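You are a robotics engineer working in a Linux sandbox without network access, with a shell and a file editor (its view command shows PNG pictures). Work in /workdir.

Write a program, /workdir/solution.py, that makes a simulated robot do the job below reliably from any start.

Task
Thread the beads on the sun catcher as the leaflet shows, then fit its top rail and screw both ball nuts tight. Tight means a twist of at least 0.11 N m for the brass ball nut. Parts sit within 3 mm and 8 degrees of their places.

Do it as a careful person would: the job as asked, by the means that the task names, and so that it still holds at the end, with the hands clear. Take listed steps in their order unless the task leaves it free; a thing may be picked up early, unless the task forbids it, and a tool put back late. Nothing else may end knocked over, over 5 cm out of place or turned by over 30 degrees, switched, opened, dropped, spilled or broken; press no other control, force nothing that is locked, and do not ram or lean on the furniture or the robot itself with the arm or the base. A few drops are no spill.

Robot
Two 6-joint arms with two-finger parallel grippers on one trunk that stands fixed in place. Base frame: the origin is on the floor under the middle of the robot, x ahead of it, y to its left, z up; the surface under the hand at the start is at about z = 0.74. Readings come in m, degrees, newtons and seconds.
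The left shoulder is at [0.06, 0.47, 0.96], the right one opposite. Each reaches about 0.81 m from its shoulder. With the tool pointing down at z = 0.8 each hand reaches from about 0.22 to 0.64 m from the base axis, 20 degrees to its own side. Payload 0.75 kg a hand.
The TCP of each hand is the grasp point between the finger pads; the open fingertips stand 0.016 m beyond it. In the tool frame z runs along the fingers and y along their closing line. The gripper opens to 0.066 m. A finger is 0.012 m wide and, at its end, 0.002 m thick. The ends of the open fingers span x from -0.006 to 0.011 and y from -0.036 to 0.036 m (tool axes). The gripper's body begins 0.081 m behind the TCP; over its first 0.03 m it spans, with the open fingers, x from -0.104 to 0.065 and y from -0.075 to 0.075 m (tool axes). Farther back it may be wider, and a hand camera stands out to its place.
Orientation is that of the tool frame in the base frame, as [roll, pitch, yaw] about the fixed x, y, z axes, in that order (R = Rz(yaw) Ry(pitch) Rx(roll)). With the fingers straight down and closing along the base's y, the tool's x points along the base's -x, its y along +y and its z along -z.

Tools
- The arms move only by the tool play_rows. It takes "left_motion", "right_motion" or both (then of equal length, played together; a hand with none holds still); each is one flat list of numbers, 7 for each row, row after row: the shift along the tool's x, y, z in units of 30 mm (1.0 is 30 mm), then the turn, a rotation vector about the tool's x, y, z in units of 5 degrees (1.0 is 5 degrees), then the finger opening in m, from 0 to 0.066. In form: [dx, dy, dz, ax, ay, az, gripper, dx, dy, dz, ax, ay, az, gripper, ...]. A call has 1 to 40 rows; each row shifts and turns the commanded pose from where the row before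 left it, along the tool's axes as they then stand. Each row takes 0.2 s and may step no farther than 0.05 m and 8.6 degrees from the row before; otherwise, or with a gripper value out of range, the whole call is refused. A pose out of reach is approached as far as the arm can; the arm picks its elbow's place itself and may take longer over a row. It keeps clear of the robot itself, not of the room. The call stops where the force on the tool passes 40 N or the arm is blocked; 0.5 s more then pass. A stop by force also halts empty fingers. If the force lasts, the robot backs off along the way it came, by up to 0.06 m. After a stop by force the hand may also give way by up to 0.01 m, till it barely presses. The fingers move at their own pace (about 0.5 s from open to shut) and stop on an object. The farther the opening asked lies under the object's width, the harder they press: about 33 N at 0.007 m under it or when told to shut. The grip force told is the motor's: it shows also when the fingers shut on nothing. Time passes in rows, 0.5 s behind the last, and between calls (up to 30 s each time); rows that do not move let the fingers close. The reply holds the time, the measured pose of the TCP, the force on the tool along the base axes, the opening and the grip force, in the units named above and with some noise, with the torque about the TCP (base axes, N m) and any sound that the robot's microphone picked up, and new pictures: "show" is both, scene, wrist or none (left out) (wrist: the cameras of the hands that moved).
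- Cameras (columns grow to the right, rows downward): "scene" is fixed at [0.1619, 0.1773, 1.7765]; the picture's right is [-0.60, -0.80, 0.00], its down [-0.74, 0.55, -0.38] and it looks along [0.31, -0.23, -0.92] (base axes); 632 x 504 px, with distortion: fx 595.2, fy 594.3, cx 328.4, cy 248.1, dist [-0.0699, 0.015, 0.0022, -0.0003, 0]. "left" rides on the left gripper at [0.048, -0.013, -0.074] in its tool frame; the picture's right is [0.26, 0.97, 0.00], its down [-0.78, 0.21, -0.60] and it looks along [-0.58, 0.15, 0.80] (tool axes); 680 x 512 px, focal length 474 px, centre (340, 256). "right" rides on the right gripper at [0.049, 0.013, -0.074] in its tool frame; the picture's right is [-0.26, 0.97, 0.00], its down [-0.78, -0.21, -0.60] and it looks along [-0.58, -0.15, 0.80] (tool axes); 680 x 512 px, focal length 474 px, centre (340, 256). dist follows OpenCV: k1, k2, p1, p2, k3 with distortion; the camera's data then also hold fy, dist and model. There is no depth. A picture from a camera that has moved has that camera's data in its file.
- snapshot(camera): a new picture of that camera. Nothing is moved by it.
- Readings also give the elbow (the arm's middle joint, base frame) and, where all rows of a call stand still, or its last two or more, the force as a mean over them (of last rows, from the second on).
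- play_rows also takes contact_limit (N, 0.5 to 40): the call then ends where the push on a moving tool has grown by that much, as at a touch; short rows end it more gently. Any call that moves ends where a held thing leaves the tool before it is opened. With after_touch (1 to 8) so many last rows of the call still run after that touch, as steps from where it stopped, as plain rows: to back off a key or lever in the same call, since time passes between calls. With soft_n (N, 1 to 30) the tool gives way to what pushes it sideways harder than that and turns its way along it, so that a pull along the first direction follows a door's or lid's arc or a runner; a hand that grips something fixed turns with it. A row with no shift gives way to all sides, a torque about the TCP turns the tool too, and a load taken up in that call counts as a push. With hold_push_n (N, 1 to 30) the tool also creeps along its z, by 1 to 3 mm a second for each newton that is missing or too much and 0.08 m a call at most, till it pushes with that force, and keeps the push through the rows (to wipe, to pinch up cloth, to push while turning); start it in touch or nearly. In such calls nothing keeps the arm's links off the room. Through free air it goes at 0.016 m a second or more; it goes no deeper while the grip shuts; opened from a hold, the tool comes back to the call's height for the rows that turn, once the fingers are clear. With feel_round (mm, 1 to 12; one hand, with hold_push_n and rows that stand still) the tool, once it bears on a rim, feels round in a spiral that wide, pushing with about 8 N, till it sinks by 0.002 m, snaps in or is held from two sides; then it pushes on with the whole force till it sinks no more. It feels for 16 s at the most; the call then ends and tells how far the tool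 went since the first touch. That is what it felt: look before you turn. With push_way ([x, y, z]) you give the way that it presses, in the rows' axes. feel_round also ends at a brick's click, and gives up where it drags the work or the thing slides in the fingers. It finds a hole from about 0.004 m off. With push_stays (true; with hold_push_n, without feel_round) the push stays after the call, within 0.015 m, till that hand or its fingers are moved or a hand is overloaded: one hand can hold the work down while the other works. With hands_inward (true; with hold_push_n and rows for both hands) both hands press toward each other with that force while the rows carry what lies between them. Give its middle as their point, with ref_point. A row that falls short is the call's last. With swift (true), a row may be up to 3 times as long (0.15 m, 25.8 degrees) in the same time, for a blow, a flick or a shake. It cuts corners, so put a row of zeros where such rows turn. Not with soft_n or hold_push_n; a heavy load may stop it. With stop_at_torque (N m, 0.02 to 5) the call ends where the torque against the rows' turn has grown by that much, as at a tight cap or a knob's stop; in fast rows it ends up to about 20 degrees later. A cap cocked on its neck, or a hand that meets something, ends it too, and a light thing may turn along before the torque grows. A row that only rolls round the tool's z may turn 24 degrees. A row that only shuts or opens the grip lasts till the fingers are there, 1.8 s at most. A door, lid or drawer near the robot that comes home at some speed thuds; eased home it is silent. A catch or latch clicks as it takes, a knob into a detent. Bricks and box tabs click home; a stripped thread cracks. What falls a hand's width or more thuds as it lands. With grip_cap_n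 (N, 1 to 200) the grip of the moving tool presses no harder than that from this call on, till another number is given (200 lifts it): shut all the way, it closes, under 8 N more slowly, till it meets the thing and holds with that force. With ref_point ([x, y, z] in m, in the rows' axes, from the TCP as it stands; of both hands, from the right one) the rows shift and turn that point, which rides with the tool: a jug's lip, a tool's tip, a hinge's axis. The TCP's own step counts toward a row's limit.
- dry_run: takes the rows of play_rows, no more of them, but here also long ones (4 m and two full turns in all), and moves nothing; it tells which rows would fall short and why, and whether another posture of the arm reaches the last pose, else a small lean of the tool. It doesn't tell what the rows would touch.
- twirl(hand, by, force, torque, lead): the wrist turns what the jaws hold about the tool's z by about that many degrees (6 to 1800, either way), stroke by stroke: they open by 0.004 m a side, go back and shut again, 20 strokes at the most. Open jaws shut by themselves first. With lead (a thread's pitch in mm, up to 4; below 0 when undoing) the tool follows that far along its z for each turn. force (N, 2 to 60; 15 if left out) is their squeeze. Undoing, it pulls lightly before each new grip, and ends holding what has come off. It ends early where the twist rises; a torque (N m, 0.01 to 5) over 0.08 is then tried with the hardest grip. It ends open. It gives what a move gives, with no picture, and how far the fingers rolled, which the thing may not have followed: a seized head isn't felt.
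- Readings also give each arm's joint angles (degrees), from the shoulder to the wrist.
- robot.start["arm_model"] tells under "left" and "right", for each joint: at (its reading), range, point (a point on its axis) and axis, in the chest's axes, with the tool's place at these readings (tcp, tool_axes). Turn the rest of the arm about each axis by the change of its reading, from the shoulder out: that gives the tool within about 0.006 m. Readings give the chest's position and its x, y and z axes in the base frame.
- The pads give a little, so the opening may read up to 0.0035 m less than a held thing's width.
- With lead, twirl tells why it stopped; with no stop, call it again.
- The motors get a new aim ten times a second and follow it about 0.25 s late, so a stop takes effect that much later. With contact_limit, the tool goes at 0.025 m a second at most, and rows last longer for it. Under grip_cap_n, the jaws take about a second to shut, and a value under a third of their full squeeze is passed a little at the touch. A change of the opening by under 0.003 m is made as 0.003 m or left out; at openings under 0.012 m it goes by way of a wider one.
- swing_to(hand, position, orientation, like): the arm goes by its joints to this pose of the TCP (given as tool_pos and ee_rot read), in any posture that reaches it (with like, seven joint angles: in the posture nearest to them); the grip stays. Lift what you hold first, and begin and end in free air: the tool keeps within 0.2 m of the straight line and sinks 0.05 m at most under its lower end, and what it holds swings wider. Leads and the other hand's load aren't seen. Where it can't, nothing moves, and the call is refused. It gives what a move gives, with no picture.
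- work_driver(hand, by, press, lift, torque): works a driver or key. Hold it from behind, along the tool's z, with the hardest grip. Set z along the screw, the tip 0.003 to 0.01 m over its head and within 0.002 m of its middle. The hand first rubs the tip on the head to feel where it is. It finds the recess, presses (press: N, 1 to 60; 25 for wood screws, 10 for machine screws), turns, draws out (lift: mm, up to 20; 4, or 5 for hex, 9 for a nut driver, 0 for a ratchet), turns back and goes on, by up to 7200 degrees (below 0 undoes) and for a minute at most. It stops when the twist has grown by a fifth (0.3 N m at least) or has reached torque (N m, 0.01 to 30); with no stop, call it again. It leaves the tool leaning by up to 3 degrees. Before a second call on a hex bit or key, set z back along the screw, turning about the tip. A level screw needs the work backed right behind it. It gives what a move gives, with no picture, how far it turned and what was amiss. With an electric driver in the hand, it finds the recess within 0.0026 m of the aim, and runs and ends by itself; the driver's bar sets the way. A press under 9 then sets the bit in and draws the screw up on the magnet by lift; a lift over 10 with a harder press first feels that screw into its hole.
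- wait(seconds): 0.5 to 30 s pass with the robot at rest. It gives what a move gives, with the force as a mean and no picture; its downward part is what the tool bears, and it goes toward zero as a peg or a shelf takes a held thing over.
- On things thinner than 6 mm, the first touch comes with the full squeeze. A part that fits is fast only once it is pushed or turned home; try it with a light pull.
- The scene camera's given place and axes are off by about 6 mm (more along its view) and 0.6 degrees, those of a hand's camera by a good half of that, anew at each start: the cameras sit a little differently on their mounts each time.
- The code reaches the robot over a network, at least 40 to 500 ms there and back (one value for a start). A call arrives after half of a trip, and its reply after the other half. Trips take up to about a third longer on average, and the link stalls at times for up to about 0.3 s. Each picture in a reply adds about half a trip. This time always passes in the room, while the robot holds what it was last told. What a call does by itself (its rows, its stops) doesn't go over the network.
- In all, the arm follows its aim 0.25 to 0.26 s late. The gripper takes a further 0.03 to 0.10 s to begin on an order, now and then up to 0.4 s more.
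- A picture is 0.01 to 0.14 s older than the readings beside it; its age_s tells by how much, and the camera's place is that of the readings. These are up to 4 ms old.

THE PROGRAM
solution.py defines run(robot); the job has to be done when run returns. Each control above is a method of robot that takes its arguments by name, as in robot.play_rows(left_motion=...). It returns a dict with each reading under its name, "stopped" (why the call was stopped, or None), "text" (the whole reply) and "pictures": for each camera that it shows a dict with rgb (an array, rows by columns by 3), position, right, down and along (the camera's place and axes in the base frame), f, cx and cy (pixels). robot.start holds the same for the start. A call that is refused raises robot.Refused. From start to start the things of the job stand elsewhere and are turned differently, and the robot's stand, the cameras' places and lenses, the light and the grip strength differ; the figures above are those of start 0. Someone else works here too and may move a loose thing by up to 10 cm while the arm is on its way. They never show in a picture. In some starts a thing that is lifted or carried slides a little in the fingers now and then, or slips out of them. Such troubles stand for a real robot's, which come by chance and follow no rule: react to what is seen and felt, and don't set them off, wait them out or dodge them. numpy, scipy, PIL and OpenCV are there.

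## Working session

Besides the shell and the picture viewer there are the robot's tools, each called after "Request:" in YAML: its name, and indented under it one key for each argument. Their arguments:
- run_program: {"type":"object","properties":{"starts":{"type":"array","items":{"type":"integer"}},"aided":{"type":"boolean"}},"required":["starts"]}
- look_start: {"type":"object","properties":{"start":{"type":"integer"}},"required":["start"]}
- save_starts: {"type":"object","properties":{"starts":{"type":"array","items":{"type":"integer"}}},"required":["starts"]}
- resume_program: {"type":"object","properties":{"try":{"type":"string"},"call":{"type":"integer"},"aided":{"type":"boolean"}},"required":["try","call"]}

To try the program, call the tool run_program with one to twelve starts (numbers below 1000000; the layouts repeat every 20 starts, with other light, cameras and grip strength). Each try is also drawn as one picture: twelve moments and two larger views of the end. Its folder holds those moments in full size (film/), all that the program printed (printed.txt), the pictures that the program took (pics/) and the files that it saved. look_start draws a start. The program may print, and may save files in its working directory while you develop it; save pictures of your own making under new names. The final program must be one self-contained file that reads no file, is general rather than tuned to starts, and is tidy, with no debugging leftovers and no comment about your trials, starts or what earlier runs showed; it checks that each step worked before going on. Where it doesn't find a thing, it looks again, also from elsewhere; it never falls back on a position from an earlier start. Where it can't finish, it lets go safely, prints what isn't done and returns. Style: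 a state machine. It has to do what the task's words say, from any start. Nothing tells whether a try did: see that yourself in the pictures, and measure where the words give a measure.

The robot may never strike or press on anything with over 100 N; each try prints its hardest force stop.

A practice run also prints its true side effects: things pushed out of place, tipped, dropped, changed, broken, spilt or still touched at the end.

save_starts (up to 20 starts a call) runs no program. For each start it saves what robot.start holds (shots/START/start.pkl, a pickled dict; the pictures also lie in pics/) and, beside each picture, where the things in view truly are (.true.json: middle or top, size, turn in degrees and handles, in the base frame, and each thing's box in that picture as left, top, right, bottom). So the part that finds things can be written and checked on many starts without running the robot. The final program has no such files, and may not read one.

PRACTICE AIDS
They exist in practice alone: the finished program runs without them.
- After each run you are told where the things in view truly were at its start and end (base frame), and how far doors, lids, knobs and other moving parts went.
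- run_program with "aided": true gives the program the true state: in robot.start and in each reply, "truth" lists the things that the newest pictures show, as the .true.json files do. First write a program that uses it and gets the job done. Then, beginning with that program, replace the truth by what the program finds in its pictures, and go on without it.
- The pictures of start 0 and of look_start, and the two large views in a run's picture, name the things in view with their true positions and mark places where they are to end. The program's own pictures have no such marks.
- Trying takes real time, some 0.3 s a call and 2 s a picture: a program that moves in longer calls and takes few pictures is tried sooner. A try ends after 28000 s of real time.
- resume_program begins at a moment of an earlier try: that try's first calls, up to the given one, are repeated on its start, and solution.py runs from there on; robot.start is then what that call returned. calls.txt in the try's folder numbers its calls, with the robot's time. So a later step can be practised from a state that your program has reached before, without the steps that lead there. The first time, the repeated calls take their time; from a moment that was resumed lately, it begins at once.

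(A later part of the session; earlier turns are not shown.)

```bash
cd /workdir && sed -n 1500,1900p solution.py
```

```text
            if all(length(middle - other) / 0.02 + abs(yaw - turned) / 20 > 1 for other, turned in tried):
                tried.append((middle, yaw))
                more, carry = self.carrying(upright(middle, yaw))
                if cost + more < best[0]:
                    best = cheapest([best, (cost + more + self.crowding(carry.goal), carry)])
        return best


# ------------------------------------------------------------------ skills

# Where each camera is aimed to see its side of the table: x, y and the tool's tilt.
SURVEY = {"left": ((0.28, 0.32, -20), (0.42, 0.32, -10), (0.56, 0.28, -5), (0.55, 0.1, -5), (0.4, 0.1, -10),
                   (0.27, 0.04, -15)),
          "right": ((0.28, -0.46, -20), (0.42, -0.46, -10), (0.56, -0.44, -5), (0.55, -0.25, -5), (0.4, -0.25, -10),
                    (0.27, -0.2, -15))}
DRIFT = 0.4 * MM  # Going down, the tool drifts away from its shoulder by about this much.


class Worker:
    """Looking, taking and putting down. The pose of the held part is told in its tool's axes."""

    def __init__(self, robot):
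        self.link = Link(robot)
        self.left, self.right = self.arms = [Arm(self.link, side) for side in ("left", "right")]
        self.calibration = Calibration(self.arms)
        self.room = Room(self.calibration)
        self.planner = Planner(self.room, self.arms)
        self.arm, self.held, self.origin = self.left, None, None

    def use(self, arm):
        """Makes an arm the working one, after parking the other."""
        if arm is not self.arm:
            self.park()
        self.arm = arm
        return arm

    def travel(self, *poses, **options):
        """Goes over the frame's top to the first pose, then on through the others."""
        detour = [self.arm.above(pose) for pose in (self.arm.tool, poses[0]) if pose.p[2] < SAFE - 5 * MM]
        self.arm.go(*detour, *poses, **options)

    def park(self):
        if length(self.arm.tool.p - self.arm.home.p) > 0.03:
            self.travel(self.arm.home, rest=0)

    def look_at(self, point, twist=0, tilt=0, distance=0.3):
        """A picture of a point, from the nearest pose to the wished one that the arm can take."""
        arm = self.arm
        wishes = [(abs(dt) / 10 + abs(dd) / 0.04 + abs(twist) * (1 - share) / 15,
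                   twist * share, tilt + dt, distance + dd)
                  for share in (1, 0.6, 0.3, 0) for dt in range(-30, 41, 5) for dd in np.arange(0, 0.25, 0.02)]
        for _, turned, tilted, away in sorted(wishes):
            pose = arm.aimed_at(point, arm.bearing(point) + turned, tilted, away)
            if pose.p[2] > SAFE - 5 * MM and tilted < 40 and arm.ease(pose) > 3:
                self.travel(pose, rest=2, show="wrist", grip=None if self.held else arm.WIDE)
                return arm.look()
        raise Trouble(f"the {arm.side} camera can't be aimed at {point.round(2)}")

    def search_fingers(self):
        """Two pictures in which the fingertips were found, each at another opening."""
        arm, views = self.arm, []
        for opening, twist in ((0.05, 0), (0.025, 0), (0.04, 35), (0.03, -35), (0.045, -70)):
            arm.swing_to(Pose(arm.home.p, turn_z(twist) @ arm.home.R))
            arm.set_grip(opening, show="wrist")
            view = arm.look()
            views += [view] * self.calibration.see_fingers(view)
            if len(views) == 2:
                return views
        raise Trouble(f"the {arm.side} camera doesn't show the fingers")

    def search_frame(self, moved):
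        for aside, twist in (((0, 0), 0), ((-0.06, 0), 25), ((0.06, 0), -25), ((0, 0.1), 0), ((0, -0.1), 0)):
            view = self.look_at(self.room.frame.p + [*aside, 0.04], twist, 5, 0.38)
            if self.calibration.find_frame(view, moved):
                return view
        raise Trouble("the frame isn't to be seen")

    def circle_frame(self, stations):
        """Looks at the frame from some (twist, tilt, distance); returns the pictures that showed it."""
        views = (self.look_at(self.room.frame.p + UP * 0.07, *station) for station in stations)
        return [view for view in views if self.calibration.see_frame(view, (16, 10, 6, 4, 2.5, 2.5))]

    def carry_frame(self, goal, grip, lift):
        """Carries the frame by its middle rod to a new place."""
        arm, sighting = self.arm, Sighting(self.room)
        self.travel(arm.behind(grip.at(sighting.point(0, ROD_HOLD))), grip=grip.opening, rest=2, show="wrist")
        if not sighting.update(arm.look()):
            raise Trouble("the frame isn't where it was")
        arm.go(grip.at(sighting.point(0, ROD_HOLD + 40)), rest=0)
        for _ in range(3):
            arm.hover(grip.at(sighting.point(0, ROD_HOLD + 20)).p, 1.0 * MM)
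            if not sighting.update(arm.look()):
                raise Trouble("the frame isn't where it was")
            if length((arm.tool.out(grip.hold) - sighting.point(0, ROD_HOLD))[:2]) < 1.5 * MM:
                break
        arm.sink(grip.at(sighting.point(0, ROD_HOLD)).p[2])
        start, taken = sighting.pose, arm.tool
        arm.set_grip(0.0, rest=5)
        arm.strain_to(taken.p[2] + lift)
        for pose in frame_path(start, goal):
            aim = (pose @ start.inverse() @ taken).shifted(UP * lift)
            if arm.opening < 1.5 * MM or arm.move(aim.shifted(arm.aim.p - arm.tool.p), step=0.008, rest=0):
                break
        if arm.opening > 1.5 * MM:
            arm.strain_to(taken.p[2] + MM)
            arm.shift(-UP * 6 * MM, step=0.003)
        self.calibration.put_frame(arm.tool @ taken.inverse() @ start, 5, 6)
        self.let_go(27 * MM)
        arm.shift(UP * 0.03, step=0.012)

    @contextmanager
    def trying(self, pose):
        """Marks a tool pose as one to avoid if the work at it fails."""
        try:
            yield
        except Trouble:
            self.arm.snags.append(pose)
            raise

    def inspect(self, part, grip):
        """Finds a loose part from behind the pose that would take it."""
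        if grip:
            self.travel(self.arm.behind(grip.at(part.pose.p)), grip=max(grip.opening, 0.045), rest=2, show="wrist")
        view = self.arm.look() if grip else self.look_at(part.pose.p, distance=0.22)
        floor = self.room.floor(part.pose.p)
        self.room.hide_frame(view, floor <= FELT)
        if not part.locate(view, floor):
            self.room.loose.remove(part)
            raise Trouble(f"the {part} isn't where it was")
        self.room.loose = [other for other in self.room.loose
                           if other is part or length(other.pose.p - part.pose.p) > 15 * MM]

    def faces(self, part, grip):
        """Whether the hand stands behind the pose that would take a part."""
        return self.arm.aim.is_near(self.arm.behind(grip.at(part.pose.p)), 0.02, 7)

    def reach_round(self, part, grip):
        """Brings the open fingers down around a loose part."""
        arm, floor = self.arm, self.room.floor(part.pose.p)
        if not self.faces(part, grip):
            self.inspect(part, grip)
        over = UP * (part.pose.out(part.points)[:, 2].max() - part.pose.p[2] + 10 * MM)
        arm.go(grip.at(part.pose.p + over + UP * 0.02), grip=grip.opening, rest=0)
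        for _ in range(3):
            if arm.hover(grip.at(part.pose.p + over).p, 1.3 * MM):
                raise Trouble(f"something is in the way of the {part}")
            if not part.track(arm.look(), floor):
                raise Trouble(f"the {part} isn't where it was")
            miss = (arm.tool.out(grip.hold) - part.pose.p) @ turn_z(grip.azimuth)
            if abs(miss[0]) < 2 * MM and abs(miss[1]) < 1.5 * MM:
                break
        arm.sink(grip.at(part.pose.p).p[2])
        left = arm.tool.p[2] - grip.at(part.pose.p).p[2]
        if left > 15 * MM - grip.hold[2]:
            raise Trouble(f"the fingers don't get down around the {part}")

    def take(self, part, grip):
        """Takes a loose part, and finds how it lies in the fingers."""
        arm = self.arm
        self.reach_round(part, grip)
        in_hand = arm.tool.inverse() @ part.pose
        if part.kind == "rail":
            in_hand = Pose(in_hand.p, swing(in_hand.R[:, 1], [0, np.sign(in_hand.R[1, 1]), 0]) @ in_hand.R)
        arm.set_grip(0.0, rest=5, grip_cap_n=200)
        if part.kind == "rail" and abs(arm.opening / MM - RAIL[2]) < 4.5:
            self.tip_over(part)
            raise Trouble("the rail stood on its edge")
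        self.room.loose.remove(part)
        self.origin = part.pose.p, grip.axes
        self.held, part.pose = part, Pose(in_hand.p * [1, 0, 1], in_hand.R)
        if arm.shift(UP * 0.035, step=0.012, rest=1, show="wrist"):
            raise Trouble(f"the {part} didn't come up")
        self.check_grip()
        self.see_held(arm.look(), 2.0)

    def tip_over(self, rail):
        """Pushes the rail, which stands on its edge between the fingers, over to the side with more room."""
        arm, balls = self.arm, self.room.balls(rail)
        arm.set_grip(0.03)
        lowest = arm.tool.out(finger_shape(arm.opening)[0].points)[:, 2].min()
        arm.strain_to(arm.tool.p[2] - lowest + self.room.floor(rail.pose.p) + 15 * MM)
        ways = [arm.tool.R[:, 1] * [1, 1, 0] * side * 0.026 for side in (1, -1)]
        arm.shift(max(ways, key=lambda way: clearance(arm.tool.shifted(way), 0.03, balls)), step=0.003, rest=2)

    def check_grip(self):
        if self.arm.opening < self.held.width - 7 * MM:
            raise Trouble(f"the {self.held} isn't in the fingers")

    def see_held(self, view, play=1.0):
        """Finds the held part's pose in the fingers; returns whether it showed.

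        It counts as having slid only if that fits clearly better.
        """
        part, before = self.held, view.tool @ self.held.pose
        turns = np.array([0.4, 1.0, 0.4] if part.kind == "rail" else [1.5, 2.0, 1.5]) * play
        shifts = np.array([0.3, 0.15, 0.4]) * play
        fit, merit = part.fit(view, before, spread(turns, shifts, view.tool.R), (6, 4, 2.5, 2.5))
        guesses = [np.zeros(6)]
        if min(support(fit) + 0.1, support(fit, part.holes, 1) if fit.expected[part.holes].sum() > 8 else 1) < 0.75:
            guesses += [np.r_[roll, pitch, 0, 0, 0, 0] for roll in (0, -8, 8) for pitch in (0, -8, 8, -18, 18)][1:]
            guesses += [np.r_[0, pitch, 0, x, 0, z]
                        for pitch in (0, -12, 12) for x in (-3, 0, 3) for z in (-3, 0, 3) if x or z]
        slid, more = part.best_fit(view, [view.tool @ part.pose.nudged(guess) for guess in guesses],
                                   spread(2.5 * turns, (1.5, 0.25, 1.5), view.tool.R))
        if more > merit + 0.3 * fit.expected.sum():
            ray = unit(before.p - view.camera.p)
            farther = (slid.pose.p - before.p) @ ray
            fit = slid._replace(pose=slid.pose.shifted(-ray * farther * (part.kind != "rail" and farther < 2.5 * MM)))
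        if support(fit, least=40) < 0.3:
            return False
        part.pose = view.tool.inverse() @ fit.pose
        view.block(fit.pose.out(part.points), 3)
        return True

    def watch_held(self, play=1.0):
        """A picture in which the held part has been found."""
        view = self.arm.look()
        self.check_grip()
        if not self.see_held(view, play):
            raise Trouble(f"the {self.held} isn't to be seen in the fingers")
        return view

    def sight(self, sighting, loose=0.0):
        """Finds both the held part and the frame in one picture; returns whether the frame was found."""
        return sighting.update(self.watch_held(1 + loose), loose)

    def low_way(self, goal):
        """The ends of a level way to above a goal, no higher than the hand and the held part need to pass."""
        arm, part, balls = self.arm, self.held, self.room.balls()

        def passes(tool):
            held = placed(part.balls, tool @ part.pose)
            gap = np.min(cdist(held[:, :3], balls[:, :3]) - held[:, 3:] - balls[:, 3])
            return arm.ease(tool) > 2 and min(gap, clearance(tool, arm.opening, balls)) > 15 * MM

        for z in np.arange(max(arm.tool.p[2], goal.p[2]) + 0.01, SAFE, 0.025):
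            ends = [pose.shifted(UP * (z - pose.p[2])) for pose in (arm.aim, goal)]
            if all(passes(arm.tool_at(joints)) for joints in arm.way(*ends, 0.01)):
                return ends
        return [arm.above(arm.tool), arm.above(goal)]

    def put_down(self, spot, axes):
        """Sets the held part down at a spot with the tool at these axes."""
        arm, part, floor = self.arm, self.held, self.room.floor(spot)

        def tool_pose():
            return Pose(part.resting(spot, axes @ part.pose.R, floor).p - axes @ part.pose.p, axes)

        over = tool_pose().shifted(UP * 0.04)
        arm.go(*self.low_way(over), over, tool_pose().shifted(UP * 0.015), rest=1, show="wrist")
        self.check_grip()
        self.see_held(arm.look())
        arm.sink(tool_pose().p[2] - 1.5 * MM, 5 * MM, 2.5)
        part.pose = arm.tool @ part.pose
        self.let_go(13 * MM)
        self.room.loose.append(part)
        arm.shift(UP * 0.02 - arm.tool.axis * 0.01, -arm.tool.axis * 0.03, rest=1)

    def let_go(self, spare):
        self.arm.set_grip(min(self.arm.opening + spare, Arm.WIDE), rest=4)
        self.held = None


class Sighting:
    """The frame's pose as one arm sees it from close by, which is truer for that arm than the calibration's."""

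    def __init__(self, room):
        self.room, self.pose = room, room.frame
        self.covariance = spread((0.25, 0.25, 0.8), (2.0, 2.0, 0.7))

    def update(self, view, loose=0.0):
        """Fits what a picture shows of the frame; returns whether it is there. loose (mm) allows for a push."""
        def fit_from(play, reaches, along=0.0):
            covariance = self.covariance + spread((0.08 + 0.2 * loose, 0.08 + 0.2 * loose, 0.08 + 0.4 * play),
                                                  (0.25 + play, 0.25 + play, 0.25 + 0.3 * loose))
            start = self.pose.shifted(self.pose.R[:, 0] * along * MM)
            return fit_shape(view, self.room.calibration.shape, self.pose, covariance, reaches, start, 3.0), covariance

        brass = slice(1, None)
        fit, covariance = fit_from(loose, (14, 8, 5, 3, 2.5))
        if fit.expected.sum() < 15:
            return True
        if support(fit) < 0.5 or (fit.expected[brass].sum() > 15 and support(fit, brass) < 0.45):
            others = [fit_from(loose + 4, (30, 20, 14, 8, 5, 3, 2.5))]
            others += [fit_from(loose + 4, (10, 6, 4, 2.5), along) for along in (3, -3, 6, -6, 10, -10)]
            other = max(others, key=lambda pair: support(pair[0]) + support(pair[0], brass))
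            better = support(fit) < 0.5 or support(other[0], brass) > support(fit, brass) + 0.25
            if better and support(other[0]) > 0.5:
                fit, covariance = other
        if support(fit) < 0.5:
            return False
        self.pose, self.covariance = fit.pose, np.linalg.inv(np.linalg.inv(covariance) + fit.info)
        return True

    def point(self, x, z):
        return self.pose.out([x * MM, 0, z * MM])


class Insertion:
    """Brings the hole of the held bead or nut onto the rod or stud at x. Places on the frame are in mm."""

    def __init__(self, worker, x, axes):
        self.worker, self.arm, self.part, self.x, self.axes = worker, worker.arm, worker.held, x, axes
        self.top, self.height = (STUD_TOP, NUT) if self.part.kind == "nut" else (ROD_TOP, BEAD)
        self.sighting = Sighting(worker.room)

    @property
    def mouth(self):
        """The lower end of the hole, in the tool's axes."""
        return self.part.pose.out([0, 0, -self.height / 2 * MM])

    @property
    def lean(self):
        return angle_between(self.arm.tool.R @ self.part.pose.axis, UP)

    def miss(self):
        """Where the mouth is, from the tip, in mm."""
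        return (self.arm.tool.out(self.mouth) - self.sighting.point(self.x, self.top)) / MM

    def tool_over(self, gap, aside=0.0):
        """The tool pose that holds the part upright with its mouth a gap above the tip."""
        axes = swing(self.axes @ self.part.pose.axis, UP) @ self.axes
        if angle_between(axes[:, 2], self.axes[:, 2]) > (4 if self.part.kind == "nut" else 16):
            raise Trouble(f"the {self.part} has turned in the fingers")
        return Pose(self.sighting.point(self.x + aside, self.top + gap) - axes @ self.mouth, axes)

    def look_beside(self, side, go, loose=0.0):
        """Looks at the tip where the picture isn't hidden by the part or the fingers."""
        pose = self.tool_over(32)
        camera = pose @ self.arm.mount()
        ray, tip = camera.R @ [0.17 * side, -0.36, 1], self.sighting.point(self.x, self.top) - camera.p
        go(self.arm.reachable(pose.shifted(tip - ray * tip[2] / ray[2])), rest=3, show="wrist")
        if not self.worker.sight(self.sighting, loose):
            raise Trouble("the frame isn't where it was")

    def take_up(self, gap):
        """Lowers the part's known place along the camera's line of sight, where a touch showed a gap (mm) too much."""
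        ray = unit(self.part.pose.p - self.arm.mount().p)
        self.part.pose = self.part.pose.shifted(ray * gap * MM / -(self.arm.tool.R @ ray)[2])

    def feel_rail(self):
        """Sets the nut on the rail for a moment, which tells how far it stands out of the fingers."""
        arm, aside = self.arm, -22 * np.sign(self.x)
        arm.go(self.tool_over(22, aside), rest=0)
        arm.hover(self.tool_over(RAIL_TOP - self.top + 4, aside).p, 2 * MM)
        arm.sink(arm.tool.p[2] - (self.miss()[2] + self.top - RAIL_TOP + 4) * MM, 3 * MM)
        self.take_up(np.clip(self.miss()[2] + self.top - RAIL_TOP, -3, 3))
        arm.shift(UP * 0.03, step=0.012)

    def slip_on(self, depth):
        """Lowers the part by depth (mm) over the tip, trying again where it lands on its rim."""
        arm = self.arm
        self.look_beside(-1, self.worker.travel)
        self.look_beside(1, arm.go)
        if self.part.kind == "nut":
            self.feel_rail()
        arm.go(self.tool_over(22), rest=0)
        for attempt in range(12):
            drift = turn_z(arm.bearing(arm.tool.p))[:, 0] * DRIFT
            if arm.hover(self.sighting.point(self.x, self.top + 5) - arm.tool.R @ self.mouth - drift, 0.65 * MM):
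                self.take_up(np.clip(self.miss()[2] - 0.3, 0, 3))
            elif self.worker.sight(self.sighting):
                if self.lean > 3:
                    arm.shift(UP * 0.02)
                    arm.go(self.tool_over(22), rest=0)
                    continue
                if length((self.miss() + drift / MM)[:2]) > 0.9:
                    continue
                if self.lower(depth):
                    return
            arm.shift(UP * 0.03, step=0.012)
            self.look_beside((-1) ** attempt, arm.go, 1.5)
            arm.go(self.tool_over(22), rest=0)
        raise Trouble(f"the {self.part} doesn't go on")

    def lower(self, depth):
        """Goes down onto the tip; returns whether the tip has entered the hole."""
        arm = self.arm
        touched = arm.sink(arm.tool.p[2] - (self.miss()[2] + depth) * MM, 4 * MM)
        gap = self.miss()[2]
        self.worker.sight(self.sighting, 0.7)
        if length(self.miss()[:2]) < 3 and self.miss()[2] < (-1.3 if self.part.kind == "nut" else -5.5):
            return True
        if touched:
            self.take_up(np.clip(gap - 0.3, 0, 2))
        return False


# --------------------------------------------------------------------- job

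TIGHT = 0.11  # The least twist of a tight nut, in N m.
TORQUE_NOISE = 0.07  # A single reading of the torque may be this much too high.
STROKE = 145  # The wrist rolls this far to either side.
FEED = 0.7 * MM  # One stroke takes a nut down by this much.
RUBBING = 0.005  # Fingertips that are pressed down rub on the rail with up to this torque for each newton.
CLEAR = 0.046  # With this opening the fingers roll round a nut without touching it.


class Job(Worker):
    """The state machine. Each state is a method that returns the next state."""
```

```bash
cd /workdir && sed -n 1900,2293p solution.py
```

```text
    PATIENCE = 10  # So many setbacks in a row, and the job is given up.

    def __init__(self, robot):
        super().__init__(robot)
        self.todo = [list(stage) for stage in STAGES]
        self.step = self.part = self.grip = self.nut_pose = None
        self.calibrated = self.unchecked = self.seated = False
        self.setbacks = self.surveys = self.carries = self.strokes = self.tightenings = self.press = 0
        self.drags, self.tried = [], []

    def work(self):
        state = self.calibrate
        while state:
            if self.setbacks >= self.PATIENCE and state != self.report:
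                state = self.finish if self.setbacks < self.PATIENCE + 3 else self.report
            try:
                state = state()
            except (Trouble, ValueError) as trouble:
                print(f"Setback: {trouble}.")
                self.setbacks += 1
                state = self.recover

    def calibrate(self):
        finger_views, frame_views = [], []
        self.calibration.reset()
        for arm in self.arms[::-1]:
            self.arm = arm
            finger_views += self.search_fingers()
        for arm in self.arms:
            self.use(arm)
            frame_views.append(self.search_frame(moved=not frame_views))
            frame_views += self.circle_frame(((35, 5, 0.27), (40, 30, 0.25), (0, 35, 0.36), (-40, 30, 0.25),
                                              (-35, 5, 0.27), (0, -10, 0.36), (0, 15, 0.22)))
        if min(sum(view.arm is arm for view in frame_views) for arm in self.arms) < 5:
            raise Trouble("too few pictures show the frame")
        self.calibration.refine(finger_views, frame_views)
        self.calibrated = True
        return self.survey

    def survey(self):
        """Looks over the whole table, each time from other sides."""
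        views, twist = [], (0, 30, -30)[self.surveys % 3]
        self.surveys += 1
        for arm in sorted(self.arms, key=lambda arm: arm is not self.arm):
            self.use(arm)
            views += [self.look_at(np.array([x, y, TABLE]), twist, tilt, 0.34) for x, y, tilt in SURVEY[arm.side]]
        self.room.survey(views, 0.3 if self.setbacks < 3 else 0.2)
        return self.search if self.lost else self.place_frame

    @property
    def lost(self):
        """The kinds of parts of which fewer lie about than are still needed."""
        needed = Counter(step.kind for stage in self.todo for step in stage if step.kind != "twist")
        return needed - Counter(part.kind for part in self.room.loose)

    def search(self):
        """Looks from all sides for lost parts that have fallen onto the frame's base or beside it."""
        views = []
        for arm in sorted(self.arms, key=lambda arm: arm is not self.arm):
            self.use(arm)
            views += self.circle_frame(((0, 15, 0.24), (60, 0, 0.24), (0, -30, 0.24), (-60, 0, 0.24)))
        if views:
            self.room.search_base(views, self.lost)
        return self.place_frame

    def place_frame(self):
        """Brings the frame to where both arms can work on it."""
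        if not self.room.portable or self.carries > 4:
            return self.choose
        frame = self.room.frame
        now = self.planner.reach_cost(frame.p, heading(frame.R[:, 0]))[0] + self.planner.crowding(frame)
        if now < (140 if self.room.mounted else 40):
            return self.choose
        cost, carry = self.planner.frame_place()
        if cost + 20 > now or not carry:
            return self.choose
        self.carries += 1
        self.use(carry.arm)
        for part in self.room.loose:
            part.pose = self.room.carried(part, carry.goal)
        self.carry_frame(carry.goal, carry.grip, carry.lift)
        for arm in sorted(self.arms, key=lambda arm: arm is not self.arm):
            self.use(arm)
            self.search_frame(moved=arm is carry.arm)
            self.circle_frame(((35, 25, 0.25), (-35, 25, 0.25)))
        return self.choose if self.room.frame.is_near(carry.goal, 0.015, 10) else self.place_frame

    def choose(self):
        """Picks a step of the stage that is due, and the part and the arm for it."""
        self.todo = [stage for stage in self.todo if stage]
        if not self.todo:
            return self.finish
        if self.todo[0][0].kind == "twist":
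            # The left post comes first: if the frame turns about it, the other one stays within reach.
            self.step = max(self.todo[0], key=lambda step: self.right.bearing(self.room.frame.out([step.x * MM, 0, 0])))
            self.part = next(part for part in self.room.mounted
                             if part.kind == "nut" and part.pose.p[0] * self.step.x > 0)
            self.use(self.right)
            self.nut_pose, self.strokes, self.seated = self.room.frame @ self.part.pose, 0, False
            return self.reach_nut
        options = [(10 * (arm is not self.arm) + 300 * length(part.pose.p - arm.home.p)
                    + 150 * sum(side == arm.side and length(point - part.pose.p) < 0.015 for side, point in self.tried),
                    (step, part, arm))
                   for step in self.todo[0] for part in self.room.loose if part.kind == step.kind
                   for arm in ([self.right] if part.kind in ("nut", "rail") else self.arms)]
        if not options:
            raise Trouble(f"no {self.todo[0][0].kind} part is to be seen")
        _, (self.step, self.part, arm) = cheapest(options, lambda option: self.planner.handling(*option[::-1]))
        self.tried.append((arm.side, self.part.pose.p))
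        self.use(arm)
        return self.fetch

    def fetch(self):
        """Looks at the part, and takes it if it stands so that it can be mounted."""
        arm, part = self.arm, self.part
        _, grips = self.planner.mounting(arm, part, self.step)
        for _ in range(2):
            self.inspect(part, grips[0] if grips else self.planner.any_grip(arm, part)[1])
            _, grips = self.planner.mounting(arm, part, self.step)
            if not grips or not part.stands:
                return self.regrasp
            if self.faces(part, grips[0]):
                break
        with self.trying(grips[0].at(part.pose.p)):
            self.take(part, grips[0])
        self.grip, self.unchecked = grips[1], True
        return {"rail": self.fit_rail, "nut": self.start_nut}.get(part.kind, self.thread)

    def regrasp(self):
        """Stands a lying part up, or moves a part to where it is easier to get at."""
        arm, part, planner = self.arm, self.part, self.planner
        self.setbacks += 0.4

        def next_move(part):
            return planner.mounting(arm, part, self.step) if part.stands else planner.standing_up(arm, part)

        move = None if part.stands else planner.standing_up(arm, part)[1]
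        move = move or planner.moving(arm, part, next_move)[1]
        if not move:
            raise Trouble(f"the {part} can't be got at")
        with self.trying(move.grip.at(part.pose.p)):
            self.take(part, move.grip)
            self.put_down(move.spot, move.axes)
        return self.fetch

    def thread(self):
        """Puts the held bead over its rod's tip and lets it slide down."""
        with self.trying(self.grip.at(self.room.frame.out([self.step.x * MM, 0, ROD_TOP * MM]))):
            Insertion(self, self.step.x, self.grip.axes).slip_on(10)
        self.let_go(11 * MM)
        self.arm.shift(UP * 0.03, step=0.015)
        return self.check

    def fit_rail(self):
        """Lowers the held rail over both studs, down to the posts' shoulders."""
        arm, rail, sighting = self.arm, self.held, Sighting(self.room)
        way_round = turn_z(180 * ((self.grip.axes @ rail.pose.R[:, 0]) @ sighting.pose.R[:, 0] < 0))

        def tool_over(gap):
            return sighting.pose @ Pose(UP * (STUD_TOP + gap + RAIL[2] / 2) * MM, way_round) @ rail.pose.inverse()

        def ends():
            return sighting.pose.into((arm.tool @ rail.pose).out([[x * MM, 0, -RAIL[2] / 2 * MM] for x in POSTS])) / MM

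        for attempt in range(4):
            for x in POSTS:
                aside = sighting.pose.R[:, 0] * 0.8 * x * MM - tool_over(0).R[:, 1] * 0.03
                self.travel(arm.reachable(tool_over(48).shifted(aside)), rest=3, show="wrist")
                if not self.sight(sighting, 1.5 * (attempt > 0 and x < 0)):
                    raise Trouble("the frame isn't where it was")
            arm.go(tool_over(48), tool_over(24), rest=0)
            for _ in range(10):
                arm.hover(tool_over(4).p, 0.6 * MM)
                self.watch_held()
                misses = length(abs(ends()[:, :2]) - [POSTS[1], 0])
                if misses.max() < 1.0 and np.ptp(ends()[:, 2]) < 4:
                    break
                arm.shift(UP * 0.015)
                arm.twist(arm.tool.step_to(tool_over(0))[:3])
                arm.offsets = []
            arm.sink(tool_over(SHOULDER - STUD_TOP - 1).p[2], 4 * MM, 6.0)
            self.watch_held(2.0)
            if ends()[:, 2].max() < SHOULDER + 6:
                self.let_go(13 * MM)
                arm.shift(UP * 0.04, step=0.012)
                return self.check
            arm.shift(UP * 0.04, step=0.008)
        raise Trouble("the rail doesn't go on")

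    def start_nut(self):
        """Sets the held nut on its stud and gives it a first turn."""
        arm, insertion = self.arm, Insertion(self, self.step.x, self.grip.axes)
        insertion.slip_on(4)
        arm.roll(STROKE - arm.rolled, 12)
        arm.shift(UP * 4 * MM)
        self.let_go(13 * MM)
        arm.shift(UP * 0.04, step=0.012)
        return self.check

    def follow_nut(self, view):
        """Finds the nut on its stud, which the frame may have been dragged along with. Its height is reckoned."""
        nut, covariance = self.part, spread(0.7, (2, 2, 0.1))
        prior = upright([*self.nut_pose.p[:2], TABLE + nut.pose.p[2]])
        fit, _ = nut.fit(view, prior, covariance)
        if support(fit, least=40) < 0.6:
            shifts = level_grid((-12, 13), (-12, 13), 0.0, 4).reshape(-1, 3) * MM
            fit, _ = nut.best_fit(view, [prior.shifted(shift) for shift in shifts], covariance)
        if support(fit, least=40) < 0.4:
            raise Trouble("the nut isn't to be seen on its stud")
        self.nut_pose = upright(fit.pose.p)

    def follow_frame(self):
        """Finds how the frame has turned about the post under the nut; returns its yaw."""
        def frame_at(yaw):
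            return upright([*self.nut_pose.p[:2], TABLE], yaw) @ upright([-self.step.x * MM, 0, 0])

        yaw, woodwork = self.calibration.place[2], (FRAME[0].points, slab(RAIL, RAIL_TOP - RAIL[2] / 2, 1.5))
        yaw = self.arm.look().grain([frame_at(yaw).out(points) for points in woodwork], yaw)
        self.calibration.put_frame(frame_at(yaw), 3, 2)
        return yaw

    def lower_nut(self, by):
        """Notes that the nut has gone down its stud, at most to the rail."""
        self.part.pose = upright([self.step.x * MM, 0, max(self.part.pose.p[2] - by, self.step.z * MM)])

    def reach_nut(self):
        """Brings the open hand down around a started nut."""
        arm = self.arm
        grip = Grip(arm.bearing(self.nut_pose.p) + STROKE - 100, 0, CLEAR, TURN_HOLD)
        self.travel(arm.reachable(grip.at(self.nut_pose.p + UP * 0.045)), grip=CLEAR, rest=2, show="wrist")
        self.follow_nut(arm.look())
        arm.go(grip.at(self.nut_pose.p + UP * 0.04), rest=0)
        arm.hover(grip.at(self.nut_pose.p + UP * 0.022).p, 1.5 * MM)
        arm.sink(grip.at(self.nut_pose.p + UP * 5 * MM).p[2])
        return self.wind_back

    def wind_back(self):
        """Rolls the open hand back around the nut until it comes to rest centred on it.

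        Rolling shakes the joints loose, so the hand settles where the command has it; that is what gets corrected.
        """
        arm = self.arm
        self.strokes += 1
        if self.strokes > 23:
            raise Trouble("the nut doesn't get tight")
        arm.set_grip(CLEAR, rest=4, show="wrist")
        self.follow_nut(arm.look())
        if length((arm.tool.out(TURN_HOLD) - self.nut_pose.p)[:2]) > 7 * MM:
            arm.shift(UP * 0.04, step=0.012)
            return self.reach_nut
        hold = COLLAR_HOLD + [0, 0, 4 * MM] if self.seated else TURN_HOLD
        for attempt in range(12):
            if arm.rolled < 60 - STROKE:
                arm.roll(100 - STROKE - arm.rolled)
            arm.roll(-STROKE - arm.rolled, show="wrist")
            self.follow_nut(arm.look())
            miss = arm.tool.into(self.nut_pose.p) - hold
            centred = np.all(abs(miss) < np.array([1.4, 1.8, 2.0]) * (1 + attempt / 12) * MM)
            if length(miss) > 0.7 * MM and not (centred and self.seated):
                arm.shift(arm.tool.R @ miss * 0.7)
            if centred:
                return self.tighten if self.seated else self.run_down
        raise Trouble("the hand doesn't get centred on the nut")

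    @property
    def twist(self):
        """The twist on the nut: the torque that is read, less the wrist's own drag."""
        return self.arm.torque - max(np.median(self.drags or [0.06]), 0.04)

    def run_down(self):
        """Turns the nut by one stroke of the wrist, slowly where it may meet the rail."""
        arm = self.arm
        near = self.part.pose.p[2] < (self.step.z + 2.2) * MM
        self.seated = self.strokes % 12 == 0
        arm.set_grip(0.0, rest=6, grip_cap_n=200)
        for _ in range(4):
            stopped = arm.roll(60, 5.1 if near else 12.1, stop_at_torque=0.08)
            if stopped or self.twist > 0.08:
                self.seated = near
                self.lower_nut(3 * MM if near else 1.5 * MM)
                break
            self.lower_nut(FEED / 4)
            self.drags.append(arm.torque)
        return self.wind_back

    def turn_collar(self, enough):
        """Turns the held nut bit by bit; returns the highest twist, and whether the frame has begun to turn along."""
        arm, twists, most, yaw = self.arm, [], 0.0, self.follow_frame()
        while len(twists) < 24 and most < 1.85 * TIGHT:
            slipped = arm.roll(2.5, show="wrist")
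            twists.append(self.twist - RUBBING * self.press)
            most = max(most, sum(twists[-3:]) / 3, twists[-1] - TORQUE_NOISE)
            dragged = self.follow_frame() < yaw - 4
            if slipped or dragged or (most >= enough and twists[-1] < most - 0.04):
                break
        return most, dragged

    def tighten(self):
        """Takes the seated nut by its collar and turns it until the twist is well over the least.

        The fingers slip round the collar until they bear on its flats. They go down to it without
        rolling, since an open fingertip that low would catch on the rail. Once the frame has turned
        with the nut, the hand presses it onto the table while turning.
        """
        arm, start = self.arm, self.arm.command.p
        arm.set_grip(0.02, rest=4)
        arm.sink(self.nut_pose.p[2] + COLLAR_HOLD[2], 2 * MM)
        arm.set_grip(0.0, rest=6, grip_cap_n=200)
        gripped, enough = arm.command.p, max(1.7 - 0.1 * self.tightenings, 1.3) * TIGHT
        if self.press:
            arm.sink(arm.tool.p[2] - 5 * MM, 2 * MM, self.press)
        most, dragged = self.turn_collar(enough)
        if self.press:
            arm.shift(gripped - arm.command.p, step=0.004)
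        arm.set_grip(0.03, rest=4)
        if most < enough:
            self.seated = dragged or most > 0.07
            self.tightenings += self.seated
            self.press = min(self.press + 5 * dragged, 20)
            arm.shift(start - arm.command.p + UP * 0.012, -UP * 0.012, step=0.008)
            return self.wind_back
        print(f"The nut at {self.step.x} mm took a twist of {most:.2f} N m.")
        self.unchecked = True
        arm.shift(UP * 0.04, step=0.012)
        return self.check

    def in_place(self):
        """Looks, if need be from several sides, whether the part of the step sits in its place."""
        step, room = self.step, self.room
        part, pose = Part(step.kind.replace("twist", "nut"), None), upright([step.x * MM, 0, step.z * MM])
        self.calibration.loosen_frame(*((5, 3) if step.kind == "twist" else (1.5, 0.7)))
        for twist in (0, 45, -45):
            view = self.look_at(room.frame.out([step.x * MM / 2, 0, (step.z + 70) * MM / 2]), twist, 10, 0.24)
            if not self.calibration.see_frame(view, (16, 10, 6, 4, 2.5, 2.5), 30):
                if not self.calibration.find_frame(view, moved=True):
                    continue
            fit, _ = part.fit(view, room.frame @ pose, spread(1.5, (0.7, 0.7, 1.5)), (6, 4, 2.5, 2.5))
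            too_high = (fit.pose.p[2] - TABLE) / MM - step.z
            if support(fit, least=25) > 0.45 and abs(too_high) < (2 if step.kind == "twist" else 3):
                return True
        return False

    def tick_off(self):
        self.room.mount(self.part, self.step)
        self.todo[0].remove(self.step)
        self.setbacks, self.tightenings, self.press, self.unchecked = 0, 0, 0, False
        self.tried, self.left.snags, self.right.snags = [], [], []

    def check(self):
        """Makes sure of a step before the next one is begun."""
        if not self.in_place():
            raise Trouble(f"the {self.part} isn't in its place")
        self.tick_off()
        return self.choose

    def free_hand(self):
        """Puts a held part back where it came from, or else lets go of whatever is between the fingers."""
        arm = self.arm
        if self.held and arm.opening > self.held.width - 7 * MM:
            arm.shift(UP * 0.03, step=0.01)
            self.put_down(*self.origin)
            self.unchecked = False
        else:
            self.let_go(max(0.012, 0.03 - arm.opening))
            arm.shift(UP * 0.03, step=0.01)

    def recover(self):
        """Frees the hand, finds the frame anew, and sees whether the last step has worked after all."""
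        self.free_hand()
        self.park()
        self.arm.swing_to(self.arm.home)
        if not self.calibrated:
            return self.calibrate
        self.search_frame(moved=True)
        self.circle_frame(((35, 25, 0.25), (-35, 25, 0.25)))
        if self.unchecked and self.in_place():
            self.tick_off()
        self.unchecked = False
        return self.survey

    def finish(self):
        """Takes the hands away."""
        self.free_hand()
        self.park()
        return self.report

    def report(self):
        missing = [f"{step.kind} at {step.x} mm" for stage in self.todo for step in stage]
        print("Not done: " + ", ".join(missing) if missing else "The sun catcher is assembled.")


def run(robot):
    Job(robot).work()
```

```bash
cd /workdir && cp solution.py tmp/final_041.py && md5sum solution.py
```

```text
8a2f9da100aa33e3fce8cff9d5153265  solution.py
```

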